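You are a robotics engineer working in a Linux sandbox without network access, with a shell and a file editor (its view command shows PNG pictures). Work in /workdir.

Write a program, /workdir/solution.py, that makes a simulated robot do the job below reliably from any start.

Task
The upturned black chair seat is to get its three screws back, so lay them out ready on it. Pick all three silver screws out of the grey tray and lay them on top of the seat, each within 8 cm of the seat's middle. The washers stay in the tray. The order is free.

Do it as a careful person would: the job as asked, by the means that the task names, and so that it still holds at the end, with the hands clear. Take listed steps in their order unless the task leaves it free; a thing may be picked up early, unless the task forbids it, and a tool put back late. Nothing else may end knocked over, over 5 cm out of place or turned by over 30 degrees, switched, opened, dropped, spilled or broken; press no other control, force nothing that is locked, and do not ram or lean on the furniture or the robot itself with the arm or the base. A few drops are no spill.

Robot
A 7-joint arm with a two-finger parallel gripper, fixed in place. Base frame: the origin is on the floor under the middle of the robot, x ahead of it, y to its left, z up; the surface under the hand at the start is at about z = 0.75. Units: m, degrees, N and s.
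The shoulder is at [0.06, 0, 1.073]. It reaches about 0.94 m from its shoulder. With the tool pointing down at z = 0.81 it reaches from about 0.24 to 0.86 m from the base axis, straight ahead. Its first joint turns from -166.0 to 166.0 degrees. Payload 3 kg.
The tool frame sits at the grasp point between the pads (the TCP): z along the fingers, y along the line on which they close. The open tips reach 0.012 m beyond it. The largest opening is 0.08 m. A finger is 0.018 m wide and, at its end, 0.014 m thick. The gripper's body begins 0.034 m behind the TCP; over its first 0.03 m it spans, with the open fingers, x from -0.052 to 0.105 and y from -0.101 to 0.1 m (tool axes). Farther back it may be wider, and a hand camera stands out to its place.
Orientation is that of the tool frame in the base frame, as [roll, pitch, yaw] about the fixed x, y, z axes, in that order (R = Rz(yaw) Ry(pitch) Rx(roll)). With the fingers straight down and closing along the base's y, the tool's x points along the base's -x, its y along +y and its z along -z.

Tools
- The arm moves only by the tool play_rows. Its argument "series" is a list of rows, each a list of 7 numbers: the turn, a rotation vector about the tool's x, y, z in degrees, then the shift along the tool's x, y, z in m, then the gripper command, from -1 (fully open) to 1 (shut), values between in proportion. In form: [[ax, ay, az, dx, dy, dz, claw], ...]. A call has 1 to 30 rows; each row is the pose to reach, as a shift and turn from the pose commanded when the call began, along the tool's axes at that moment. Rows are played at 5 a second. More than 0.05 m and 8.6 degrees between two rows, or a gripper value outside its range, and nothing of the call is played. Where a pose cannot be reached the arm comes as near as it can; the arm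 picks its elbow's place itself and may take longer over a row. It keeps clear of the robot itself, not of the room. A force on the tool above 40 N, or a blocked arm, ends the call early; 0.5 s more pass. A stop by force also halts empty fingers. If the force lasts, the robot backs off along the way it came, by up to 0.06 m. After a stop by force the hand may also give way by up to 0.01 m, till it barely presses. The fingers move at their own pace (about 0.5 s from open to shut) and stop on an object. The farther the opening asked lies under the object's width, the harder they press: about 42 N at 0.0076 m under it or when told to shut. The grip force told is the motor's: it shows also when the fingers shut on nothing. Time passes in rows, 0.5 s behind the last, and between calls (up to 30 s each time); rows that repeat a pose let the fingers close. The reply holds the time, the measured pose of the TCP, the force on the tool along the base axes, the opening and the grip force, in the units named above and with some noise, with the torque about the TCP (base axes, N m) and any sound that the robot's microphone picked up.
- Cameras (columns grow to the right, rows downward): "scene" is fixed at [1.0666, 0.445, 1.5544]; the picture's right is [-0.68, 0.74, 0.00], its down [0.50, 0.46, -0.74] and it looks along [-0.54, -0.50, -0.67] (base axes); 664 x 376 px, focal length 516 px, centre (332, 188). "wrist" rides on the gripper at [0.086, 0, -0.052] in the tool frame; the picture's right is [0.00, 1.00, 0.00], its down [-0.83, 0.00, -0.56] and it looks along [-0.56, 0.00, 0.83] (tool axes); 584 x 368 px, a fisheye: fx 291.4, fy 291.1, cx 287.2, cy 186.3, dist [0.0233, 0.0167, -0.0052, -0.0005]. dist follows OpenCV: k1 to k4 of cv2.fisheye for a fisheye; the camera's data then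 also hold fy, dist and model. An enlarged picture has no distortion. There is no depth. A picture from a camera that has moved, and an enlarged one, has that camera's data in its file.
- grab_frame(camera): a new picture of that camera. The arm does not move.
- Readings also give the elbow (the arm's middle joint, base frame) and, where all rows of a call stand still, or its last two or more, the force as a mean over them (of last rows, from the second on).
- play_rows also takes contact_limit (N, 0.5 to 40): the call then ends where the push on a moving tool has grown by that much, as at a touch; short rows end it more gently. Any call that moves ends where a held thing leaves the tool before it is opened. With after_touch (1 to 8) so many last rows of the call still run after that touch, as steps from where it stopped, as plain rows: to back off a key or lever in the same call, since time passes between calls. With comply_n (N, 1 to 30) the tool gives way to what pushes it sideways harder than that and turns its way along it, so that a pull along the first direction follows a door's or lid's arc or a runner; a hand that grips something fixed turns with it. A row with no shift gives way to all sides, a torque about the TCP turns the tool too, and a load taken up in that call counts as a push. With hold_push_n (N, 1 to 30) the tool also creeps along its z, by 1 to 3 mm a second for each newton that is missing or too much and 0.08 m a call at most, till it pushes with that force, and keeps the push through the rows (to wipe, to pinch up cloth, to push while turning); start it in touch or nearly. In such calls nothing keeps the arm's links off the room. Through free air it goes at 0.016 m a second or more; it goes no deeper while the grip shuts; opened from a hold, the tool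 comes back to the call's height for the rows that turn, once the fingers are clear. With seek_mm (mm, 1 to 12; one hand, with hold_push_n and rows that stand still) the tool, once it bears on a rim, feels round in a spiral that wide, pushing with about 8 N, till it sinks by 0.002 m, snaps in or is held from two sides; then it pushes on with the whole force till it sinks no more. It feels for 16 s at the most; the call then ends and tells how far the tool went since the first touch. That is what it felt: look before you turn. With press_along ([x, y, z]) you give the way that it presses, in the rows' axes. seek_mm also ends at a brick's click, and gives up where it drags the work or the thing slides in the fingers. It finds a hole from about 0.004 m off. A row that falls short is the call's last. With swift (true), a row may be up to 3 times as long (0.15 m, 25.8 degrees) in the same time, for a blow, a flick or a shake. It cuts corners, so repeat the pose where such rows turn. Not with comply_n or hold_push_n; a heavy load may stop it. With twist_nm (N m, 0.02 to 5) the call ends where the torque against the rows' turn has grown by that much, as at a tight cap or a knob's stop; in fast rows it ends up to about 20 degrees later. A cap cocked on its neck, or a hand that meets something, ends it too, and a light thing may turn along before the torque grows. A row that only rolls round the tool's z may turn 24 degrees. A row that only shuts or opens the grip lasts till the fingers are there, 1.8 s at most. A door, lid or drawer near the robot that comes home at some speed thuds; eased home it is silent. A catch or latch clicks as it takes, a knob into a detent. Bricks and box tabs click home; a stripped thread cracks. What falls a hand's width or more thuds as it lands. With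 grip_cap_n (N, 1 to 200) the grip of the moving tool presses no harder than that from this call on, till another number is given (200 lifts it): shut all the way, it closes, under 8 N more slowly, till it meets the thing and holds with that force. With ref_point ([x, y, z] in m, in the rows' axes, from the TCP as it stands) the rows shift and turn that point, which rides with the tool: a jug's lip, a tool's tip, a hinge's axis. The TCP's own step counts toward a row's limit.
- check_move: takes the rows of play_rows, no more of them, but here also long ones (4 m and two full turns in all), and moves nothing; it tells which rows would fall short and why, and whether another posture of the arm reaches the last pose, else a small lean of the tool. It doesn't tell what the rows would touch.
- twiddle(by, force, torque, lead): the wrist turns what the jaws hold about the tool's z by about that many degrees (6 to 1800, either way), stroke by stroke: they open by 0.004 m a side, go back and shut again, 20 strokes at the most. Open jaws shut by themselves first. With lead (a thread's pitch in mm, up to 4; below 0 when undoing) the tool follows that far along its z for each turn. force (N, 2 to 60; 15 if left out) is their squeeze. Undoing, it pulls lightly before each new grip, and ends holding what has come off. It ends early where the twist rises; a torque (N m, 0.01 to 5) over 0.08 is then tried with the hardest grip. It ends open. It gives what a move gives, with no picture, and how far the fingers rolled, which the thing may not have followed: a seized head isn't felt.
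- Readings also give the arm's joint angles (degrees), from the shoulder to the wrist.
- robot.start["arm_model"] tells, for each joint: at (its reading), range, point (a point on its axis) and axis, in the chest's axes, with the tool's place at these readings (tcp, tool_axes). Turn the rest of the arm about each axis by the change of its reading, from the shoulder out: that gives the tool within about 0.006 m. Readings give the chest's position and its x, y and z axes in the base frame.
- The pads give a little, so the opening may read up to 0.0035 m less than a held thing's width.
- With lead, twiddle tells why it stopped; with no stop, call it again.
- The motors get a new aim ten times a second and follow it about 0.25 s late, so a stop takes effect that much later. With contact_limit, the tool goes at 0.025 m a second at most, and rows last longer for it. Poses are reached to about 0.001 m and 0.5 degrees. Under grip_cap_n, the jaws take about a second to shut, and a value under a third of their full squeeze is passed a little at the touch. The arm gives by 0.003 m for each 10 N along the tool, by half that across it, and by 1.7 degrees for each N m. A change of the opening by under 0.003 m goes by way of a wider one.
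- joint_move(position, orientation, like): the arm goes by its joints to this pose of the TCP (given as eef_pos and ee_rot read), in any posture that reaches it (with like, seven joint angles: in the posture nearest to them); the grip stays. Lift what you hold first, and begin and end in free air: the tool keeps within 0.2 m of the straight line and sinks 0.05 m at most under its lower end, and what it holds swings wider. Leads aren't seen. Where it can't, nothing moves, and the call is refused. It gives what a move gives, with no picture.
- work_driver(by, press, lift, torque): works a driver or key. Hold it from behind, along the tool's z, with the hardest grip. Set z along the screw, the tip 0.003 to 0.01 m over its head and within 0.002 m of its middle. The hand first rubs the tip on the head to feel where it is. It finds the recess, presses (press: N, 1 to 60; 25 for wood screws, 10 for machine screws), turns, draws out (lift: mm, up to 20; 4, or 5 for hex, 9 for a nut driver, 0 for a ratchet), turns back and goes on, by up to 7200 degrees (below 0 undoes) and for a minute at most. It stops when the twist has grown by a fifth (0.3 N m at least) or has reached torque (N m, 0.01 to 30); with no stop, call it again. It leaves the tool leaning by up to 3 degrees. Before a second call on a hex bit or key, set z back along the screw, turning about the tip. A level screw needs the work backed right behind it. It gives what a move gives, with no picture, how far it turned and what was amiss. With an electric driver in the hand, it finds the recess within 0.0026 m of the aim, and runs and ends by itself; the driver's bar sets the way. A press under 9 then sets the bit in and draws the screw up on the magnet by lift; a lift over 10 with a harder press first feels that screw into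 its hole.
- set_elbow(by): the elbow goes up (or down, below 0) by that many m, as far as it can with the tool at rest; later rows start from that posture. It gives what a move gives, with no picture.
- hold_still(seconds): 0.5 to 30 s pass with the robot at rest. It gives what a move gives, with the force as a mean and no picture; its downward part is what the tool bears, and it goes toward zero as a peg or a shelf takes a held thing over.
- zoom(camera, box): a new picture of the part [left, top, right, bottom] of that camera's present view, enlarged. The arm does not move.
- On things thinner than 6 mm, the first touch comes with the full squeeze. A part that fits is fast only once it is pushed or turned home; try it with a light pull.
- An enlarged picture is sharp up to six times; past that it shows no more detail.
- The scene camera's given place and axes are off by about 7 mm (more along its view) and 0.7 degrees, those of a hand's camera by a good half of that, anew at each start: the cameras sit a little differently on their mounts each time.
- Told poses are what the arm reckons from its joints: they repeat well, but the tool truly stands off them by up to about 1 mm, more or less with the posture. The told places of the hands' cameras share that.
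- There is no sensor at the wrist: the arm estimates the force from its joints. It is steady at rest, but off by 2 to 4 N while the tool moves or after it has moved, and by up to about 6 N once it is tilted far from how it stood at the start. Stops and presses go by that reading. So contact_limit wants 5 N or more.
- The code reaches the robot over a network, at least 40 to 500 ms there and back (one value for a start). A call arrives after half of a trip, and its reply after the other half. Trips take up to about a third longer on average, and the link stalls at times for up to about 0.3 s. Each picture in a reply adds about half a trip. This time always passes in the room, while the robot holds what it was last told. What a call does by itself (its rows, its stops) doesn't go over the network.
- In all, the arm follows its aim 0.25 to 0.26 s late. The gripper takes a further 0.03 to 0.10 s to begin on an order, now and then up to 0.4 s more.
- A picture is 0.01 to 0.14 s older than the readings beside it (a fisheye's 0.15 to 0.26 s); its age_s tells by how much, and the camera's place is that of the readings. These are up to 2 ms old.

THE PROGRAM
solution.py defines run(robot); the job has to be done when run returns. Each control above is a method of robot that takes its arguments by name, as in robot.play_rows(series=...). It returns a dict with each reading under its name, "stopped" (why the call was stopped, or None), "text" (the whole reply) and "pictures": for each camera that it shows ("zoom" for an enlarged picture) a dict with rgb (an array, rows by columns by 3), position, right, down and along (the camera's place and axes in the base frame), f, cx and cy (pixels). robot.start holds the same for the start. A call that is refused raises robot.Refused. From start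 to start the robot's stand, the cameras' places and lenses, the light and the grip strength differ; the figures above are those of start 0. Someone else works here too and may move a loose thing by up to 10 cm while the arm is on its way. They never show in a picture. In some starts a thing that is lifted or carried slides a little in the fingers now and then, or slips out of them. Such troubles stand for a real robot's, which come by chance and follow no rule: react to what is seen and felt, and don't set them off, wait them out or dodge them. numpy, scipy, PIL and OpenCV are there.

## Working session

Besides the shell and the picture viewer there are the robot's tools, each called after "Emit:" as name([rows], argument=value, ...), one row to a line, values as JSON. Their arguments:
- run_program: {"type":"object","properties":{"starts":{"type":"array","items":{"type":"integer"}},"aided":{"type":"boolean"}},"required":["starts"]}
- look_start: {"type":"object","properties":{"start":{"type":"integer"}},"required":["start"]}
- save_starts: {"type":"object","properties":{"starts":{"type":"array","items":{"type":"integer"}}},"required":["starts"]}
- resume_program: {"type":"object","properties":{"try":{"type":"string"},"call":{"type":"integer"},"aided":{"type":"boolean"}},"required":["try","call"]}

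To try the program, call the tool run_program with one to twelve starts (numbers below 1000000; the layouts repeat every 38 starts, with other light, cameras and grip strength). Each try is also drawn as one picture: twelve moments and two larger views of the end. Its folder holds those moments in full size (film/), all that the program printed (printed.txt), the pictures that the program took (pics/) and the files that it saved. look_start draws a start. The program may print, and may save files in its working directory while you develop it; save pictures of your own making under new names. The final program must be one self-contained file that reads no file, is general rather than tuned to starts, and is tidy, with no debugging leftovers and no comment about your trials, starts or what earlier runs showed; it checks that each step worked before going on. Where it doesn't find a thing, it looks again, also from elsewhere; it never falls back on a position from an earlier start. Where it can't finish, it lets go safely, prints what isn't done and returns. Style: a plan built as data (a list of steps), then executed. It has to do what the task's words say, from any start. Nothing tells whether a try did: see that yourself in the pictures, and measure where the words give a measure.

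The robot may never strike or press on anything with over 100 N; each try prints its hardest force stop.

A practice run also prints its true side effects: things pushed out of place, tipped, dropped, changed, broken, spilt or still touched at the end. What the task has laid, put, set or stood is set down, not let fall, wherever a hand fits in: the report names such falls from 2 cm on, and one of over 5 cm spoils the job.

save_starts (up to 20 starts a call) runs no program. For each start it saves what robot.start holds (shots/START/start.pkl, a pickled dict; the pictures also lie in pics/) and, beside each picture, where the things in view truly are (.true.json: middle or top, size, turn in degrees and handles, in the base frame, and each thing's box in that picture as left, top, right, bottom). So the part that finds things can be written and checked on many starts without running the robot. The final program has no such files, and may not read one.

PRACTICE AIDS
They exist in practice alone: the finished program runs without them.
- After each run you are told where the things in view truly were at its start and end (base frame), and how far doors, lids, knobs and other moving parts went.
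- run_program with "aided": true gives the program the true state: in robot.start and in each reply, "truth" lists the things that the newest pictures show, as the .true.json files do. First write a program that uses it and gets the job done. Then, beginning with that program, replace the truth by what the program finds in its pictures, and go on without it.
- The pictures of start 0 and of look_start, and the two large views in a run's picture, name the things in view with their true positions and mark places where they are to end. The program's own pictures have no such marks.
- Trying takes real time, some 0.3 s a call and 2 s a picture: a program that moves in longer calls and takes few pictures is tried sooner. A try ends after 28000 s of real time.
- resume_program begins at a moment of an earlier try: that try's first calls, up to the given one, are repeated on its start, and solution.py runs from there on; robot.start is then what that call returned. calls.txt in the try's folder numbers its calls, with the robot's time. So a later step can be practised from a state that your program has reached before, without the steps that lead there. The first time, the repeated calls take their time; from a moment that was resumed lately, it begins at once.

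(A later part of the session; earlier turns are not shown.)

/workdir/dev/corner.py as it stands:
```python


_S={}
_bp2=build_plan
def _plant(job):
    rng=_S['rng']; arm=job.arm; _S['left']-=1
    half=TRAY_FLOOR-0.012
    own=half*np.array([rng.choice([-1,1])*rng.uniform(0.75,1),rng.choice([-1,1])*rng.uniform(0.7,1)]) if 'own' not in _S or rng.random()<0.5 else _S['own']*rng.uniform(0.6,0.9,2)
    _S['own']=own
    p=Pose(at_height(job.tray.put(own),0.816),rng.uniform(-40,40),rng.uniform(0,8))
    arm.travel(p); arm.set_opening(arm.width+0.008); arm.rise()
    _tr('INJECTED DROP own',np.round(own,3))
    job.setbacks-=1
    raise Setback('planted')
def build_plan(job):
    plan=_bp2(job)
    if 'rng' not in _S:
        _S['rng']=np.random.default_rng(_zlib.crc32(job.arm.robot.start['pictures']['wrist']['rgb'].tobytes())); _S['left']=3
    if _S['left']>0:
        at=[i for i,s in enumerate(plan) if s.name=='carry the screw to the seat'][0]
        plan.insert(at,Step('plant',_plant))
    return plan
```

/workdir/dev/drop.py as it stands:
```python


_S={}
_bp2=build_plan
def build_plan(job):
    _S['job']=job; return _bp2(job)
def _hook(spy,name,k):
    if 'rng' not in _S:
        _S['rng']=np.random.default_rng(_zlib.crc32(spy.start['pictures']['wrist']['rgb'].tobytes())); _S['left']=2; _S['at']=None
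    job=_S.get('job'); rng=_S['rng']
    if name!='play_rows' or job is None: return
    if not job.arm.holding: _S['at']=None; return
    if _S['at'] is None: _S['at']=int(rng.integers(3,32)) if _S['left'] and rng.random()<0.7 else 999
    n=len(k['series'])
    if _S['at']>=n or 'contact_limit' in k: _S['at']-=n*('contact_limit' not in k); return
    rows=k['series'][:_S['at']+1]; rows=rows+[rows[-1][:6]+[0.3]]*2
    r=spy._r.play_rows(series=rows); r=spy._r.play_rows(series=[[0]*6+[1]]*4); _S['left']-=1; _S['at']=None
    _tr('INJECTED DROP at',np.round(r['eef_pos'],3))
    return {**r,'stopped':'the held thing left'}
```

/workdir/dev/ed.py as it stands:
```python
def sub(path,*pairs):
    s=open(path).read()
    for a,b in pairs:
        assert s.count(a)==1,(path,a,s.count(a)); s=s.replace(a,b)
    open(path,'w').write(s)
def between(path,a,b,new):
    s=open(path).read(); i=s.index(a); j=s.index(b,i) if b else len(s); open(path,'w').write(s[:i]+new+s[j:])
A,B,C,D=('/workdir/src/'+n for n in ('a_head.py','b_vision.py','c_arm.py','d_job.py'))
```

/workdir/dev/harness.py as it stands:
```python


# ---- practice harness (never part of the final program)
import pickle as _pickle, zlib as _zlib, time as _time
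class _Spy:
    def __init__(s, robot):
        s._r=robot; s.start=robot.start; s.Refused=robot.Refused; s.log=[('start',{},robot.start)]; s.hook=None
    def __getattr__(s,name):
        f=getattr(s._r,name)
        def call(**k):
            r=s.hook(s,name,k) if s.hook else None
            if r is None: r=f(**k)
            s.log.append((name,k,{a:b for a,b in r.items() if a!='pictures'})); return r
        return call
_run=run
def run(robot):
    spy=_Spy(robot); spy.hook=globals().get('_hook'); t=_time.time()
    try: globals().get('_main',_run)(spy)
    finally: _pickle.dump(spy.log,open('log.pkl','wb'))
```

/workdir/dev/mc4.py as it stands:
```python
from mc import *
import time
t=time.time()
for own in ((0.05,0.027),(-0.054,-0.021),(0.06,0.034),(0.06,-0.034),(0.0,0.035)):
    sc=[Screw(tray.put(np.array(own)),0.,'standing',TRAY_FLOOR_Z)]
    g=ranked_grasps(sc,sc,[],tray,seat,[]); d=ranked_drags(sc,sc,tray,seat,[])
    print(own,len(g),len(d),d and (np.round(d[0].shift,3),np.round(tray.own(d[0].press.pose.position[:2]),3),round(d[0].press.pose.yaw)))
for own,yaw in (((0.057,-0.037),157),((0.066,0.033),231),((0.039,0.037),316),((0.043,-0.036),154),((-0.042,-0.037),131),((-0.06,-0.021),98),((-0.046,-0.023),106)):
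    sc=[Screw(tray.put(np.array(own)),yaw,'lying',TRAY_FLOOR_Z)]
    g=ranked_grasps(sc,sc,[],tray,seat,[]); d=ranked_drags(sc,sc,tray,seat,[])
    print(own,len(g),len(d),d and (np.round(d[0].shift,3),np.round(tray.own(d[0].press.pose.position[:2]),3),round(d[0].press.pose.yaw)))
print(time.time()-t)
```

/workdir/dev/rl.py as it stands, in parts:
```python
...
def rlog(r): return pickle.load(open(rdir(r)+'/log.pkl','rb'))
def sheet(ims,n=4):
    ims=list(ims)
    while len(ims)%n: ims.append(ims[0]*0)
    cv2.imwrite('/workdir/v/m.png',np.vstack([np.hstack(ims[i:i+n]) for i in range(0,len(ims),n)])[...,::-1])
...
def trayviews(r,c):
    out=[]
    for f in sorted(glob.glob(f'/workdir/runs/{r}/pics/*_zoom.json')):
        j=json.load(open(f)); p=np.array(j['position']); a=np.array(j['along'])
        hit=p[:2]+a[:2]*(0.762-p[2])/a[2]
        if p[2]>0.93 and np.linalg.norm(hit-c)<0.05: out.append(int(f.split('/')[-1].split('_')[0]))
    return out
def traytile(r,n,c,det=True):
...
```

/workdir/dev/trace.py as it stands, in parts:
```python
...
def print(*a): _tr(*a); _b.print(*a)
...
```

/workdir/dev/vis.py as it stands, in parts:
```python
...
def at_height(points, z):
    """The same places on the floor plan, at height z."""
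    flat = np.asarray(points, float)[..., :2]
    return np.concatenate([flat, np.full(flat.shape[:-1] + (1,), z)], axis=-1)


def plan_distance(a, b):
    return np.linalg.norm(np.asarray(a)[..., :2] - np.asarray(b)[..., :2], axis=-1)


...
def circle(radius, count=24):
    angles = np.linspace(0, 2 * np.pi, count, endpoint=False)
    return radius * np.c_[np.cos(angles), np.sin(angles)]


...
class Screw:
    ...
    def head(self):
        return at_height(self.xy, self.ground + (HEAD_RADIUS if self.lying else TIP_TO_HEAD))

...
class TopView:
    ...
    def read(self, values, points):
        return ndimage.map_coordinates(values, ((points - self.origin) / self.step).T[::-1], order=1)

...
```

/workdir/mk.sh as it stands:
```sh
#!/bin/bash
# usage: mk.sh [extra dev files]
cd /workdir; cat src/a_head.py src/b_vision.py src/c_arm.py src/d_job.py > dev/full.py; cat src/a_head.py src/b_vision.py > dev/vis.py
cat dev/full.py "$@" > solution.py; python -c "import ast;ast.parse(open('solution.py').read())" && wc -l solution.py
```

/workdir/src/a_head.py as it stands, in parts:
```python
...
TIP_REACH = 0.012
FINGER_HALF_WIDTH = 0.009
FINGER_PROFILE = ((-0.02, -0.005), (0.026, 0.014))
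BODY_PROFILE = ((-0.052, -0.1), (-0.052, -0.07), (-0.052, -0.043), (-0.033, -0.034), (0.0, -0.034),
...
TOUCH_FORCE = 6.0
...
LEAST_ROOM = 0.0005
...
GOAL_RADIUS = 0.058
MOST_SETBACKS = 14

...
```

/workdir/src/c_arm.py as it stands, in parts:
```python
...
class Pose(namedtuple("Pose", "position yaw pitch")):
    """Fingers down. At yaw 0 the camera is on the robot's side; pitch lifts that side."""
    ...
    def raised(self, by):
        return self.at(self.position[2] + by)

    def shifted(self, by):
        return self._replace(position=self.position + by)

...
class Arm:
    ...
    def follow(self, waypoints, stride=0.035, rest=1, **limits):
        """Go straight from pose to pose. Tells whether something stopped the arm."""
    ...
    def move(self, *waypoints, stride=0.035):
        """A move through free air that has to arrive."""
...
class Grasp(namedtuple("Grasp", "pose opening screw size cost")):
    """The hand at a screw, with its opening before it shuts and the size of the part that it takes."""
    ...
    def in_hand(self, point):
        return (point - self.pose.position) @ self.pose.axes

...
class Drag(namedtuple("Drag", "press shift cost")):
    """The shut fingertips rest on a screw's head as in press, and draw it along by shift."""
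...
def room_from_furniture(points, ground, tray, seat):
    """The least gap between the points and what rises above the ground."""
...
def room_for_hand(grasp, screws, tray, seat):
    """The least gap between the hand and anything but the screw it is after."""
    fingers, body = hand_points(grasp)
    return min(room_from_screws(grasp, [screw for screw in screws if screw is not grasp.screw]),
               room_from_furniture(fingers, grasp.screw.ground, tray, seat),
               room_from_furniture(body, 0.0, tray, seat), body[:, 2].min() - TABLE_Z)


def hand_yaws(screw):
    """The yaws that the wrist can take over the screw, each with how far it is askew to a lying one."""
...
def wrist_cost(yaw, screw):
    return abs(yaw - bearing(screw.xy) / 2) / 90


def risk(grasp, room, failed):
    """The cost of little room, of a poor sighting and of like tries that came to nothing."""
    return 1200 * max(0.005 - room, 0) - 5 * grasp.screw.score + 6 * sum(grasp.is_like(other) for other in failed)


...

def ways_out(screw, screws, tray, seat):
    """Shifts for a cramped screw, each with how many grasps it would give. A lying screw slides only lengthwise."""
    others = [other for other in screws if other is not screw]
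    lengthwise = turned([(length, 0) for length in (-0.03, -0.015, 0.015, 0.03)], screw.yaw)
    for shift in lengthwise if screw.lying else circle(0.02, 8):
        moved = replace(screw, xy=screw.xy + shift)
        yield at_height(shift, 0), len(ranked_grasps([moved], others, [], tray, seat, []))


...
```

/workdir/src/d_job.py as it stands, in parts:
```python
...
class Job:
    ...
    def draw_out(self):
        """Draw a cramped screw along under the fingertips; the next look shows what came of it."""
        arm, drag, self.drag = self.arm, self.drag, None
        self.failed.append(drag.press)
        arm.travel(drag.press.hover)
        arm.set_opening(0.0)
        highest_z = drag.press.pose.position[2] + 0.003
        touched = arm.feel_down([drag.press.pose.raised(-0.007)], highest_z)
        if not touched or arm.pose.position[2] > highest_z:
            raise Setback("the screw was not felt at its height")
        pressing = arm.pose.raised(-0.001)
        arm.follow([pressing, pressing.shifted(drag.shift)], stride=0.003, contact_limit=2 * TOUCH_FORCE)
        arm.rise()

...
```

Emit:
run_program(starts=[122,128,130,131], aided=true)

```text
start 122: the program ran to its end; ended at 531 s after 246 calls; force stops 0; side effects: screw was let fall 3 cm into its place; picture: runs/019_start122/film.png
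truly, at the start (base frame, m): screw middle [0.425, 0.255, 0.775], turned -90.0 degrees; chair seat centre top [0.793, -0.083, 0.83], turned -90.0 degrees; screw middle [0.445, 0.255, 0.775], turned -90.0 degrees; screw middle [0.465, 0.245, 0.775], turned -90.0 degrees; washer middle [0.493, 0.239, 0.763], turned -50.0 degrees; washer middle [0.476, 0.253, 0.763], turned -70.0 degrees; screw tray middle [0.45, 0.25, 0.77], turned -90.0 degrees; washer middle [0.408, 0.246, 0.763], turned -30.0 degrees; chair seat middle [0.778, -0.068, 0.79], turned -90.0 degrees; washer middle [0.767, 0.217, 0.751], turned -90.0 degrees; cross-head screwdriver middle [0.616, 0.3, 0.764], turned -95.0 degrees
truly, at the end (base frame, m): screw middle [0.774, -0.107, 0.834], turned -76.0 degrees; chair seat centre top [0.793, -0.083, 0.83], turned -90.0 degrees; screw middle [0.403, 0.25, 0.775], turned -3.0 degrees; screw middle [0.449, 0.289, 0.766], turned -88.0 degrees; screw tray middle [0.467, 0.253, 0.77], turned -91.0 degrees; washer middle [0.51, 0.241, 0.763], turned -51.0 degrees; washer middle [0.493, 0.255, 0.763], turned -71.0 degrees; washer middle [0.425, 0.25, 0.763], turned -31.0 degrees; cross-head screwdriver middle [0.616, 0.3, 0.764], turned -95.0 degrees; washer middle [0.767, 0.217, 0.751], turned -90.0 degrees
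truly, parts that move: rocking housing turns from 0 (shut) to 12 (open) degrees: -0 at the start, -0 to -0 on the way, -0 at the end; tension knob turns from 0 (shut) to 2160 (open) degrees: 720 at the start, 720 to 720 on the way, 720 at the end
Setback in 'plant': planted
Setback in 'plant': planted
Setback in 'plant': planted
Setback in 'find a screw': the fingers have no room round the screw
Setback in 'find a screw': the fingers have no room round the screw
Setback in 'grip the screw': the fingers met something on their way in
Setback in 'find a screw': the fingers have no room round the screw
Setback in 'find a screw': the fingers have no room round the screw
Setback in 'find a screw': the fingers have no room round the screw
Setback in 'grip the screw': the fingers met something on their way in
Setback in 'find a screw': the fingers have no room round the screw
Setback in 'find a screw': the fingers have no room round the screw
Setback in 'find a screw': the fingers have no room round the screw
Setback in 'find a screw': the fingers have no room round the screw
Setback in 'find a screw': the fingers have no room round the screw
Setback in 'find a screw': the fingers have no room round the screw
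Setback in 'find a screw': the fingers have no room round the screw
Setback in 'find a screw': the fingers have no room round the screw
Not done: 1 of 3 screws are laid; gave up at 'find a screw'.

start 128: the program ran to its end; ended at 301 s after 152 calls; force stops 0; side effects: none; picture: runs/019_start128/film.png
truly, at the start (base frame, m): screw middle [0.475, 0.355, 0.775], turned -90.0 degrees; chair seat centre top [0.843, 0.017, 0.83], turned -90.0 degrees; screw middle [0.495, 0.355, 0.775], turned -90.0 degrees; screw middle [0.515, 0.345, 0.775], turned -90.0 degrees; washer middle [0.458, 0.346, 0.763], turned -30.0 degrees; screw tray middle [0.5, 0.35, 0.77], turned -90.0 degrees; washer middle [0.526, 0.353, 0.763], turned -70.0 degrees
truly, at the end (base frame, m): screw middle [0.822, 0.024, 0.834], turned 128.0 degrees; chair seat centre top [0.843, 0.017, 0.83], turned -90.0 degrees; screw middle [0.824, -0.007, 0.834], turned 93.0 degrees; screw middle [0.825, 0.061, 0.834], turned -84.0 degrees; chair seat middle [0.828, 0.032, 0.79], turned -90.0 degrees; flat screwdriver middle [0.818, -0.242, 0.764], turned 6.0 degrees
truly, parts that move: rocking housing turns from 0 (shut) to 12 (open) degrees: -0 at the start, -0 to -0 on the way, -0 at the end; tension knob turns from 0 (shut) to 2160 (open) degrees: 720 at the start, 720 to 720 on the way, 720 at the end
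Setback in 'plant': planted
Setback in 'plant': planted
Setback in 'plant': planted
Done: 3 screws lie on the seat, 4.1, 1.2, 2.7 cm from its middle.

start 130: the program ran to its end; ended at 614 s after 262 calls; force stops 0; side effects: none; picture: runs/019_start130/film.png
truly, at the start (base frame, m): screw middle [0.425, 0.305, 0.775], turned -90.0 degrees; chair seat centre top [0.793, -0.033, 0.83], turned -90.0 degrees; screw middle [0.445, 0.305, 0.775], turned -90.0 degrees; screw middle [0.465, 0.295, 0.775], turned -90.0 degrees; chair seat middle [0.778, -0.018, 0.79], turned -90.0 degrees; washer middle [0.493, 0.289, 0.763], turned -50.0 degrees; screw tray middle [0.45, 0.3, 0.77], turned -90.0 degrees; washer middle [0.408, 0.296, 0.763], turned -30.0 degrees; washer middle [0.476, 0.303, 0.763], turned -70.0 degrees
truly, at the end (base frame, m): screw middle [0.773, -0.015, 0.834], turned 86.0 degrees; chair seat centre top [0.793, -0.033, 0.83], turned -90.0 degrees; screw middle [0.502, 0.273, 0.766], turned -51.0 degrees; screw middle [0.773, -0.056, 0.834], turned 108.0 degrees; screw tray middle [0.452, 0.298, 0.77], turned -91.0 degrees; washer middle [0.494, 0.287, 0.763], turned -51.0 degrees; washer middle [0.478, 0.3, 0.763], turned -71.0 degrees; washer middle [0.41, 0.294, 0.763], turned -31.0 degrees; cross-head screwdriver middle [0.616, 0.35, 0.764], turned -95.0 degrees; washer middle [0.767, 0.266, 0.751], turned -90.0 degrees
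truly, parts that move: rocking housing turns from 0 (shut) to 12 (open) degrees: -0 at the start, -0 to -0 on the way, -0 at the end; tension knob turns from 0 (shut) to 2160 (open) degrees: 720 at the start, 720 to 720 on the way, 720 at the end
Setback in 'plant': planted
Setback in 'plant': planted
Setback in 'plant': planted
Setback in 'find a screw': the fingers have no room round the screw
Setback in 'find a screw': the fingers have no room round the screw
Setback in 'find a screw': the fingers have no room round the screw
Setback in 'find a screw': the fingers have no room round the screw
Setback in 'find a screw': the fingers have no room round the screw
Setback in 'find a screw': the fingers have no room round the screw
Setback in 'find a screw': the fingers have no room round the screw
Setback in 'find a screw': the fingers have no room round the screw
Setback in 'find a screw': the fingers have no room round the screw
Setback in 'find a screw': the fingers have no room round the screw
Setback in 'find a screw': the fingers have no room round the screw
Setback in 'find a screw': the fingers have no room round the screw
Setback in 'find a screw': the fingers have no room round the screw
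Setback in 'find a screw': the fingers have no room round the screw
Setback in 'find a screw': the fingers have no room round the screw
Not done: 2 of 3 screws are laid; gave up at 'find a screw'.

start 131: the program ran to its end; ended at 344 s after 183 calls; force stops 0; side effects: none; picture: runs/019_start131/film.png
truly, at the start (base frame, m): screw middle [0.475, 0.355, 0.775], turned -90.0 degrees; chair seat centre top [0.843, 0.017, 0.83], turned -90.0 degrees; screw middle [0.495, 0.355, 0.775], turned -90.0 degrees; screw middle [0.515, 0.345, 0.775], turned -90.0 degrees; washer middle [0.458, 0.346, 0.763], turned -30.0 degrees; screw tray middle [0.5, 0.35, 0.77], turned -90.0 degrees; washer middle [0.543, 0.339, 0.763], turned -50.0 degrees; washer middle [0.526, 0.353, 0.763], turned -70.0 degrees
truly, at the end (base frame, m): screw middle [0.824, -0.004, 0.834], turned 114.0 degrees; chair seat centre top [0.843, 0.017, 0.83], turned -90.0 degrees; screw middle [0.821, 0.03, 0.834], turned 95.0 degrees; screw middle [0.823, 0.069, 0.834], turned 51.0 degrees; chair seat middle [0.828, 0.032, 0.79], turned -90.0 degrees; flat screwdriver middle [0.818, -0.242, 0.764], turned 6.0 degrees
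truly, parts that move: rocking housing turns from 0 (shut) to 12 (open) degrees: -0 at the start, -0 to -0 on the way, -0 at the end; tension knob turns from 0 (shut) to 2160 (open) degrees: 720 at the start, 720 to 720 on the way, 720 at the end
Setback in 'plant': planted
Setback in 'plant': planted
Setback in 'plant': planted
Setback in 'find a screw': the fingers have no room round the screw
Setback in 'find a screw': the fingers have no room round the screw
Done: 3 screws lie on the seat, 3.8, 0.7, 3.6 cm from its middle.
```

```bash
cd /workdir && for s in 130 122; do echo == $s; grep -E "DRAG|lying|standing| grip " runs/019_start$s/trace.txt | grep -v inspect | sed -E 's/ w 0\.0[0-9]+\]/]/; s/find_screw [0-9]+s tcp \[[^]]*\]//' | cut -c1-170 | tail -n +7 | head -20; done; cd dev; python - <<'E'
from rl import *
L=rlog('019_start130')
k=0
for i,(n,a,r) in enumerate(L):
    if n=='play_rows' and 'contact_limit' in a and r['width']<0.002 and (r['stopped'] or a['contact_limit']>7):
        print(i,a['contact_limit'],len(a['series']),r['eef_pos'],r['wrist_force'],r['stopped'] and r['stopped'][:20]); k+=1
        if k>11: break
ims=[]
for r,c,ks in (('019_start130',(0.45,0.3),(5,6,7,8,12)),('019_start122',(0.45,0.25),(3,6,9,14))):
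    ns=trayviews(r,np.array(c)); print(r,ns)
    ims+=[traytile(r,ns[k],c) for k in ks if k<len(ns)]
sheet(ims,3)
E
```

```text
== 130
[68 ] lying [0.4647 0.2886 0.7664] yaw 20 s 0.64 grasp yaw -0 p 0 open 0.020 size 0.011 cost 4.8
[74 grip 0s tcp [0.456 0.286 0.777]] 
[94 ] lying [0.4746 0.2733 0.7664] yaw 99 s 0.85 grasp yaw -71 p 0 open 0.016 size 0.006 cost 14.3
[100 grip 0s tcp [0.473 0.283 0.776]] 
[120 ] DRAG head [0.5088 0.2946] yaw 244 own [ 0.06  -0.005] shift [-0.007 -0.014  0.   ] hand [0.5008 0.2954 0.786 ] -6
[130 ] DRAG head [0.5069 0.2879] yaw 244 own [ 0.058 -0.012] shift [0.007 0.014 0.   ] hand [0.4989 0.2887 0.786 ] -6
[140 ] DRAG head [0.5107 0.2938] yaw 249 own [ 0.061 -0.007] shift [0.005 0.014 0.   ] hand [0.4988 0.3034 0.786 ] 19
[150 ] DRAG head [0.5114 0.294 ] yaw 242 own [ 0.061 -0.006] shift [-0.007 -0.013  0.   ] hand [0.4986 0.2912 0.786 ] -78
[161 ] DRAG head [0.5068 0.283 ] yaw 244 own [ 0.057 -0.018] shift [-0.007 -0.013  0.   ] hand [0.4963 0.2907 0.786 ] 54
[171 ] DRAG head [0.5023 0.2725] yaw 242 own [ 0.055 -0.021] shift [0.007 0.013 0.   ] hand [0.492  0.2804 0.786 ] 52
[181 ] DRAG head [0.5013 0.2727] yaw 243 own [ 0.053 -0.021] shift [0.007 0.013 0.   ] hand [0.4973 0.2732 0.786 ] -7
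[191 ] DRAG head [0.5049 0.2824] yaw 245 own [ 0.057 -0.011] shift [0.006 0.014 0.   ] hand [0.497  0.2831 0.786 ] -5
[201 ] DRAG head [0.5099 0.2906] yaw 246 own [ 0.061 -0.004] shift [-0.006 -0.014  0.   ] hand [0.4951 0.2869 0.786 ] -44
[211 ] DRAG head [0.5056 0.2817] yaw 248 own [ 0.057 -0.012] shift [0.006 0.014 0.   ] hand [0.4932 0.2776 0.786 ] -72
[221 ] DRAG head [0.5077 0.284 ] yaw 248 own [ 0.059 -0.011] shift [0.006 0.014 0.   ] hand [0.4941 0.2839 0.786 ] -72
[231 ] DRAG head [0.5062 0.286 ] yaw 248 own [ 0.057 -0.009] shift [0.006 0.014 0.   ] hand [0.4984 0.2971 0.786 ] 18
[241 ] DRAG head [0.5077 0.2858] yaw 241 own [ 0.059 -0.009] shift [0.007 0.013 0.   ] hand [0.4944 0.2783 0.786 ] -29
[251 ] DRAG head [0.5125 0.2938] yaw 240 own [ 0.061 -0.003] shift [-0.008 -0.013  0.   ] hand [0.5045 0.3003 0.786 ] -0
[261 ] DRAG head [0.5072 0.2825] yaw 238 own [ 0.056 -0.015] shift [0.008 0.013 0.   ] hand [0.494  0.2902 0.786 ] 28
== 122
[68 ] DRAG head [0.392  0.2623] yaw 36 own [-0.059  0.012] shift [0.012 0.009 0.   ] hand [0.4046 0.2592 0.786 ] 76
[78 ] DRAG head [0.4004 0.274 ] yaw 28 own [-0.051  0.023] shift [0.013 0.007 0.   ] hand [0.4025 0.2678 0.786 ] 18
[88 ] lying [0.4237 0.2839 0.7664] yaw 35 s 0.60 grasp yaw 75 p 0 open 0.028 size 0.011 cost 8.1
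[96 grip 0s tcp [0.414 0.274 0.89 ]] 
[103 ] DRAG head [0.4138 0.281 ] yaw 26 own [-0.038  0.03 ] shift [-0.013 -0.007  0.   ] hand [0.4175 0.2686 0.786 ] 16
[113 ] DRAG head [0.4148 0.2821] yaw 24 own [-0.037  0.031] shift [-0.014 -0.006  0.   ] hand [0.4134 0.2691 0.786 ] -6
[123 ] DRAG head [0.4126 0.2813] yaw 24 own [-0.037  0.03 ] shift [-0.014 -0.006  0.   ] hand [0.4145 0.2735 0.786 ] 104
[134 ] lying [0.4147 0.2803 0.7664] yaw 39 s 0.56 grasp yaw 89 p 0 open 0.033 size 0.026 cost 14.5
[142 grip 0s tcp [0.414 0.28  0.891]] 
[149 ] DRAG head [0.404 0.277] yaw 27 own [-0.047  0.026] shift [0.013 0.007 0.   ] hand [0.4079 0.2646 0.786 ] 17
[159 ] DRAG head [0.418  0.2811] yaw 35 own [-0.035  0.028] shift [-0.012 -0.009  0.   ] hand [0.4185 0.2746 0.786 ] 5
[169 ] lying [0.4176 0.2811 0.7664] yaw 27 s 0.79 grasp yaw 97 p 0 open 0.033 size 0.026 cost 18.2
[175 grip 0s tcp [0.419 0.278 0.776]] 
[195 ] DRAG head [0.3854 0.2905] yaw -0 own [-0.066  0.038] shift [ 0.015 -0.     0.   ] hand [0.3933 0.2774 0.786 ] -0
[205 ] DRAG head [0.3959 0.2904] yaw -0 own [-0.057  0.037] shift [ 0.015 -0.     0.   ] hand [0.3998 0.2774 0.786 ] -0
[215 ] DRAG head [0.4097 0.2916] yaw -1 own [-0.048  0.038] shift [ 0.015 -0.     0.   ] hand [0.4095 0.2786 0.786 ] -1
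[225 ] DRAG head [0.4253 0.2904] yaw 6 own [-0.041  0.036] shift [-0.015 -0.001  0.   ] hand [0.4243 0.2775 0.786 ] -4
[235 ] DRAG head [0.4244 0.2927] yaw 354 own [-0.044  0.038] shift [ 0.015 -0.002  0.   ] hand [0.4236 0.2847 0.786 ] 84
[245 ] DRAG head [0.4389 0.2901] yaw 360 own [-0.03   0.036] shift [-0.015 -0.     0.   ] hand [0.439  0.2771 0.786 ] 0
124 6.0 4 [0.5006, 0.2956, 0.785] [-1.8, 0.3, 2.2] stopped in row 4: th
125 12.0 8 [0.4941, 0.282, 0.7837] [-1.2, -0.5, -1.1] None
134 6.0 4 [0.4993, 0.2887, 0.7851] [-1.1, -0.4, 2.5] stopped in row 4: th
135 12.0 8 [0.506, 0.3029, 0.7848] [-1.5, -1.6, 2.6] None
144 6.0 3 [0.4995, 0.3038, 0.7851] [-0.8, 1.0, 1.1] stopped in row 2: th
145 12.0 8 [0.504, 0.3167, 0.7835] [-1.2, -0.2, -1.3] None
155 6.0 3 [0.4991, 0.2922, 0.785] [-2.4, -1.4, 1.5] stopped in row 3: th
156 12.0 7 [0.4922, 0.2786, 0.7846] [-0.7, 0.6, 1.6] None
165 6.0 4 [0.4963, 0.2912, 0.7849] [-1.2, -0.7, 0.3] stopped in row 3: th
166 12.0 8 [0.489, 0.2771, 0.7847] [-0.4, 0.8, -0.6] None
175 6.0 4 [0.493, 0.2802, 0.785] [-3.2, -1.1, 2.4] stopped in row 4: th
176 12.0 7 [0.4997, 0.294, 0.7834] [-1.5, -1.2, 0.1] None
019_start130 [15, 38, 61, 83, 114, 143, 155, 166, 178, 191, 202, 213, 224, 235, 246, 257, 268, 279, 290, 301]
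019_start130 143 lying [ 0.06  -0.006] 244 0.762 0.83
019_start130 155 lying [ 0.058 -0.012] 244 0.762 0.85
019_start130 166 lying [ 0.061 -0.007] 250 0.762 0.86
019_start130 178 lying [ 0.061 -0.006] 242 0.762 0.79
019_start130 224 lying [ 0.057 -0.011] 245 0.762 0.83
019_start122 [15, 37, 59, 81, 94, 106, 124, 136, 148, 161, 177, 188, 200, 227, 238, 249, 260, 271, 282]
019_start122 81 lying [-0.066  0.038] 335 0.762 0.68
019_start122 81 lying [-0.059  0.011] 36 0.762 0.67
019_start122 124 lying [-0.038  0.03 ] 26 0.762 0.79
019_start122 124 lying [-0.067  0.037] 352 0.762 0.73
019_start122 161 lying [-0.065  0.038] 355 0.762 0.63
019_start122 161 lying [-0.043  0.023] 38 0.762 0.56
019_start122 238 lying [-0.058  0.038] -1 0.762 0.65
```

View /workdir/v/m.png

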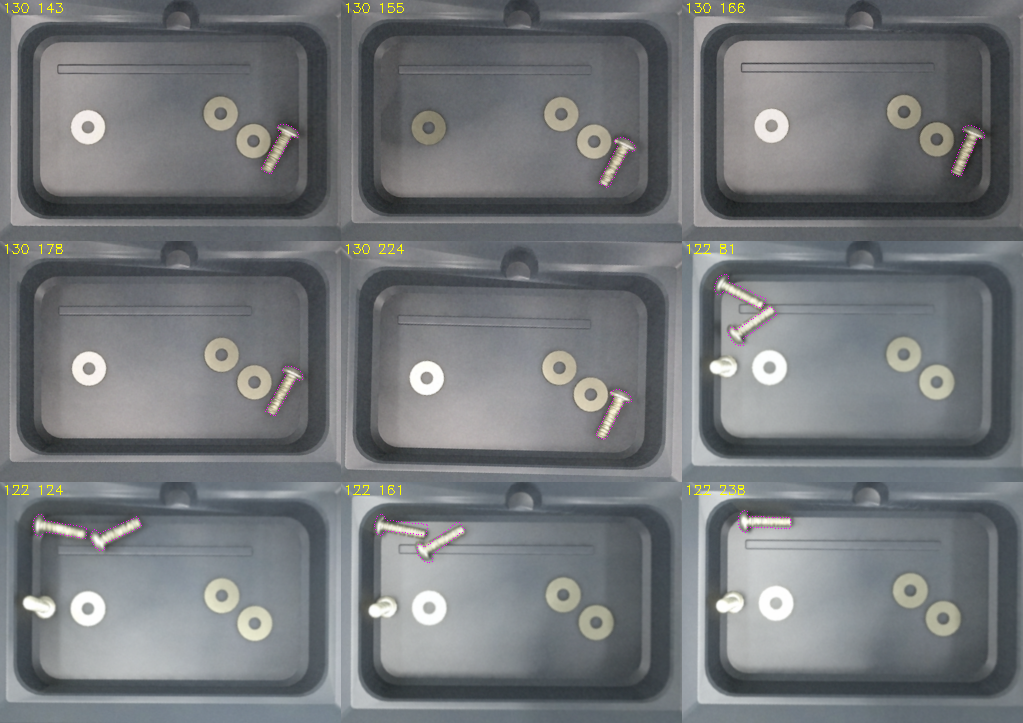

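```bash
cd /workdir/dev && python - <<'E'
from ed import *
between(C,'def ways_out',None,'''def openness(screw, others, tray, seat):
    """The mean gap from a screw's two ends to what is nearest to each."""
    return np.mean([min(0.035, room_from_furniture(end[None], screw.ground, tray, seat),
                        *(plan_distance(end, other.spine).min() for other in others))
                    for end in (screw.head, screw.tip)])


def presses(screw):
    """Ways to rest the shut fingertips on the head."""
    for (yaw, _), x, y in product(hand_yaws(screw), *np.linspace(-PAD_REACH, PAD_REACH, 7).T):
        over = Pose(screw.top, yaw, 0.0)
        yield Grasp(over.shifted(-over.axes @ [x, y, TIP_REACH + 0.001]), 0.0, screw, 0.0, wrist_cost(yaw, screw))


def drags_on(screw, screws, tray, seat, failed):
    """A standing screw tips over. A lying one rolls half as far as the fingers go across it, and must stay under them."""
    others = [other for other in screws if other is not screw]
    shifts = at_height(np.vstack([circle(length, 12) for length in (0.006, 0.01, 0.016, 0.024)]), 0)
    lags = screw.lying * (shifts - np.outer(shifts @ screw.axis, screw.axis)) / 2
    gains = np.array([openness(replace(screw, xy=screw.xy + move[:2]), others, tray, seat) for move in shifts - lags])
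    gains -= openness(screw, others, tray, seat)
    for press in presses(screw):
        room = room_for_hand(press, screws, tray, seat)
        useful = (gains > 0.001) & (abs(press.in_hand(screw.top - lags)[:, :2]) < PAD_REACH + 1e-4).all(axis=1)
        if room > LEAST_ROOM and useful.any():
            best = np.argmax(gains * useful)
            drag = Drag(press, shifts[best], press.cost + risk(press, room, failed) - 2500 * gains[best])
            if room_for_hand(drag.end, [], tray, seat) > LEAST_ROOM:
                yield drag


def ranked_drags(wanted, screws, tray, seat, failed):
    """The ways to draw a wanted screw into the open, best first."""
    drags = (drag for screw in wanted for drag in drags_on(screw, screws, tray, seat, failed))
    return sorted(drags, key=lambda drag: drag.cost)
''')
sub(A,('FINGER_PROFILE =','PAD_REACH = np.array([0.008, 0.013])\nFINGER_PROFILE ='))
sub(D,('''        pressing = arm.pose.raised(-0.001)
        arm.follow([pressing, pressing.shifted(drag.shift)], stride=0.003, contact_limit=2 * TOUCH_FORCE)
''','''        pressing = arm.pose.raised(-0.0005)
        arm.follow([pressing, pressing.shifted(drag.shift)], stride=0.003, contact_limit=2 * TOUCH_FORCE)
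'''))
s=open('mc4.py').read().replace("((-0.046,-0.023),106))","((-0.046,-0.023),106),((0.06,-0.005),244),((-0.044,0.038),0))"); open('mc4.py','w').write(s)
E
cd ..; ./mk.sh dev/trace.py dev/corner.py dev/harness.py; cd dev; python mc4.py
```

```text
1280 solution.py
(0.05, 0.027) 0 444 (array([-0.012, -0.021,  0.   ]), array([0.045, 0.016]), 20)
(-0.054, -0.021) 0 497 (array([0.021, 0.012, 0.   ]), array([-0.049, -0.019]), 20)
(0.06, 0.034) 0 45 (array([-0.012, -0.021,  0.   ]), array([0.052, 0.021]), 0)
(0.06, -0.034) 0 43 (array([-0.012,  0.021,  0.   ]), array([ 0.052, -0.021]), 0)
(0.0, 0.035) 2 192 (array([-0.   , -0.024,  0.   ]), array([-0.008,  0.022]), 0)
(0.057, -0.037) 0 2 (array([-0.024,  0.   ,  0.   ]), array([ 0.055, -0.023]), -13)
(0.066, 0.033) 0 1 (array([-0.012, -0.021,  0.   ]), array([0.058, 0.024]), 1)
(0.039, 0.037) 0 2 (array([-0.006,  0.   ,  0.   ]), array([0.045, 0.024]), 46)
(0.043, -0.036) 0 49 (array([-0.014,  0.008,  0.   ]), array([ 0.034, -0.026]), 64)
(-0.042, -0.037) 0 0 []
(-0.06, -0.021) 0 43 (array([0.01, 0.  , 0.  ]), array([-0.057, -0.012]), -2)
(-0.046, -0.023) 0 511 (array([0.021, 0.012, 0.   ]), array([-0.052, -0.015]), 6)
(0.06, -0.005) 0 51 (array([-0.009,  0.005,  0.   ]), array([ 0.051, -0.001]), 34)
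(-0.044, 0.038) 0 0 []
14.541389226913452
```

```bash
cd /workdir/dev && python - <<'E'
from ed import *
sub(C,('np.linspace(-PAD_REACH, PAD_REACH, 7)','np.linspace(-PAD_REACH, PAD_REACH, 11)'),('(0.006, 0.01, 0.016, 0.024)','(0.003, 0.006, 0.01, 0.016, 0.024)'),('useful = (gains > 0.001)','useful = (gains > 0)'))
E
cd ..; ./mk.sh dev/trace.py dev/corner.py dev/harness.py; cd dev; python mc4.py
```

```text
1280 solution.py
(0.05, 0.027) 0 1108 (array([-0.012, -0.021,  0.   ]), array([0.044, 0.019]), 20)
(-0.054, -0.021) 0 1246 (array([0.021, 0.012, 0.   ]), array([-0.049, -0.019]), 20)
(0.06, 0.034) 0 102 (array([-0.012, -0.021,  0.   ]), array([0.052, 0.021]), 0)
(0.06, -0.034) 0 101 (array([-0.012,  0.021,  0.   ]), array([ 0.052, -0.021]), 0)
(0.0, 0.035) 2 393 (array([-0.   , -0.024,  0.   ]), array([-0.008,  0.022]), 0)
(0.057, -0.037) 0 3 (array([-0.024,  0.   ,  0.   ]), array([ 0.054, -0.023]), -13)
(0.066, 0.033) 0 3 (array([-0.012, -0.021,  0.   ]), array([0.058, 0.025]), 1)
(0.039, 0.037) 0 16 (array([-0.005, -0.003,  0.   ]), array([0.031, 0.028]), 106)
(0.043, -0.036) 0 110 (array([-0.021,  0.012,  0.   ]), array([ 0.036, -0.025]), -6)
(-0.042, -0.037) 0 17 (array([-0.008,  0.014,  0.   ]), array([-0.032, -0.03 ]), 91)
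(-0.06, -0.021) 0 234 (array([0.01, 0.  , 0.  ]), array([-0.056, -0.011]), -2)
(-0.046, -0.023) 0 1896 (array([0.021, 0.012, 0.   ]), array([-0.052, -0.013]), 6)
(0.06, -0.005) 0 202 (array([-0.009,  0.005,  0.   ]), array([ 0.055, -0.018]), -6)
(-0.044, 0.038) 0 0 []
25.47518539428711
```

Emit:
run_program(starts=[130,125,132,133], aided=true)

```text
start 130: the program ran to its end; ended at 349 s after 168 calls; force stops 0; side effects: none; picture: runs/020_start130/film.png
truly, at the start (base frame, m): screw middle [0.425, 0.305, 0.775], turned -90.0 degrees; chair seat centre top [0.793, -0.033, 0.83], turned -90.0 degrees; screw middle [0.445, 0.305, 0.775], turned -90.0 degrees; screw middle [0.465, 0.295, 0.775], turned -90.0 degrees; chair seat middle [0.778, -0.018, 0.79], turned -90.0 degrees; washer middle [0.493, 0.289, 0.763], turned -50.0 degrees; screw tray middle [0.45, 0.3, 0.77], turned -90.0 degrees; washer middle [0.408, 0.296, 0.763], turned -30.0 degrees; washer middle [0.476, 0.303, 0.763], turned -70.0 degrees
truly, at the end (base frame, m): screw middle [0.774, -0.056, 0.834], turned 40.0 degrees; chair seat centre top [0.793, -0.033, 0.83], turned -90.0 degrees; screw middle [0.771, -0.018, 0.834], turned 97.0 degrees; screw middle [0.772, 0.019, 0.834], turned 72.0 degrees; chair seat middle [0.778, -0.018, 0.79], turned -90.0 degrees; flat screwdriver middle [0.768, -0.292, 0.764], turned 6.0 degrees
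truly, parts that move: rocking housing turns from 0 (shut) to 12 (open) degrees: -0 at the start, -0 to -0 on the way, -0 at the end; tension knob turns from 0 (shut) to 2160 (open) degrees: 720 at the start, 720 to 720 on the way, 720 at the end
Setback in 'plant': planted
Setback in 'plant': planted
Setback in 'plant': planted
Setback in 'grip the screw': the fingers did not close on one screw
Done: 3 screws lie on the seat, 4.0, 0.8, 3.5 cm from its middle.

start 125: the program ran to its end; ended at 560 s after 266 calls; force stops 0; side effects: none; picture: runs/020_start125/film.png
truly, at the start (base frame, m): screw middle [0.475, 0.305, 0.775], turned -90.0 degrees; chair seat centre top [0.843, -0.033, 0.83], turned -90.0 degrees; screw middle [0.495, 0.305, 0.775], turned -90.0 degrees; screw middle [0.515, 0.295, 0.775], turned -90.0 degrees; washer middle [0.458, 0.296, 0.763], turned -30.0 degrees; screw tray middle [0.5, 0.3, 0.77], turned -90.0 degrees; washer middle [0.543, 0.289, 0.763], turned -50.0 degrees; washer middle [0.526, 0.303, 0.763], turned -70.0 degrees
truly, at the end (base frame, m): screw middle [0.825, -0.053, 0.834], turned 113.0 degrees; chair seat centre top [0.843, -0.033, 0.83], turned -90.0 degrees; screw middle [0.818, -0.015, 0.834], turned 93.0 degrees; screw middle [0.821, 0.022, 0.834], turned 98.0 degrees; chair seat middle [0.828, -0.018, 0.79], turned -90.0 degrees; flat screwdriver middle [0.818, -0.292, 0.764], turned 6.0 degrees; washer middle [0.817, 0.266, 0.751], turned -90.0 degrees
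truly, parts that move: rocking housing turns from 0 (shut) to 12 (open) degrees: -0 at the start, -0 to -0 on the way, -0 at the end; tension knob turns from 0 (shut) to 2160 (open) degrees: 720 at the start, 720 to 720 on the way, 720 at the end; gas lift column slides from 0 (shut) to 100 (open) mm: 100 at the start, 100 to 100 on the way, 100 at the end
Setback in 'plant': planted
Setback in 'plant': planted
Setback in 'plant': planted
Setback in 'grip the screw': the fingers met something on their way in
Setback in 'find a screw': the fingers have no room round the screw
Setback in 'find a screw': the fingers have no room round the screw
Setback in 'find a screw': no screw to be seen that the fingers can get at
Setback in 'find a screw': the fingers have no room round the screw
Done: 3 screws lie on the seat, 3.9, 3.8, 0.9 cm from its middle.

start 132: the program ran to its end; ended at 510 s after 224 calls; force stops 0; side effects: none; picture: runs/020_start132/film.png
truly, at the start (base frame, m): screw middle [0.475, 0.305, 0.775], turned -90.0 degrees; chair seat centre top [0.843, -0.033, 0.83], turned -90.0 degrees; screw middle [0.495, 0.305, 0.775], turned -90.0 degrees; screw middle [0.515, 0.295, 0.775], turned -90.0 degrees; washer middle [0.458, 0.296, 0.763], turned -30.0 degrees; screw tray middle [0.5, 0.3, 0.77], turned -90.0 degrees; washer middle [0.526, 0.303, 0.763], turned -70.0 degrees; washer middle [0.543, 0.289, 0.763], turned -50.0 degrees; cross-head screwdriver middle [0.666, 0.35, 0.764], turned -95.0 degrees
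truly, at the end (base frame, m): screw middle [0.824, -0.053, 0.834], turned 80.0 degrees; chair seat centre top [0.843, -0.033, 0.83], turned -90.0 degrees; screw middle [0.823, 0.018, 0.834], turned -98.0 degrees; screw middle [0.823, -0.02, 0.834], turned 87.0 degrees; chair seat middle [0.828, -0.018, 0.79], turned -90.0 degrees; flat screwdriver middle [0.818, -0.292, 0.764], turned 6.0 degrees; washer middle [0.817, 0.267, 0.751], turned -90.0 degrees
truly, parts that move: rocking housing turns from 0 (shut) to 12 (open) degrees: -0 at the start, -0 to -0 on the way, -0 at the end; tension knob turns from 0 (shut) to 2160 (open) degrees: 720 at the start, 720 to 720 on the way, 720 at the end
Setback in 'plant': planted
Setback in 'plant': planted
Setback in 'plant': planted
Setback in 'find a screw': the fingers have no room round the screw
Setback in 'find a screw': the fingers have no room round the screw
Setback in 'find a screw': the fingers have no room round the screw
Setback in 'find a screw': the fingers have no room round the screw
Setback in 'find a screw': the fingers have no room round the screw
Setback in 'find a screw': the fingers have no room round the screw
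Setback in 'find a screw': the fingers have no room round the screw
Done: 3 screws lie on the seat, 3.8, 0.6, 3.3 cm from its middle.

start 133: the program ran to its end; ended at 336 s after 162 calls; force stops 0; side effects: none; picture: runs/020_start133/film.png
truly, at the start (base frame, m): screw middle [0.425, 0.305, 0.775], turned -90.0 degrees; chair seat centre top [0.793, -0.033, 0.83], turned -90.0 degrees; screw middle [0.445, 0.305, 0.775], turned -90.0 degrees; screw middle [0.465, 0.295, 0.775], turned -90.0 degrees
truly, at the end (base frame, m): screw middle [0.775, -0.05, 0.834], turned 75.0 degrees; chair seat centre top [0.793, -0.033, 0.83], turned -90.0 degrees; screw middle [0.779, 0.018, 0.834], turned -124.0 degrees; screw middle [0.775, -0.017, 0.834], turned -72.0 degrees; chair seat middle [0.778, -0.018, 0.79], turned -90.0 degrees; washer middle [0.767, 0.267, 0.751], turned -90.0 degrees; flat screwdriver middle [0.768, -0.292, 0.764], turned 6.0 degrees
truly, parts that move: rocking housing turns from 0 (shut) to 12 (open) degrees: -0 at the start, -0 to -0 on the way, -0 at the end; tension knob turns from 0 (shut) to 2160 (open) degrees: 720 at the start, 720 to 720 on the way, 720 at the end
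Setback in 'plant': planted
Setback in 'plant': planted
Setback in 'plant': planted
Setback in 'approach the screw': the screw is not where it was seen
Done: 3 screws lie on the seat, 3.7, 0.4, 3.3 cm from its middle.
```

```bash
cd /workdir && sed -i 's/^MOST_SETBACKS = 14/MOST_SETBACKS = 18/' src/a_head.py && ./mk.sh dev/trace.py dev/drop.py dev/harness.py
```

```text
1277 solution.py
```

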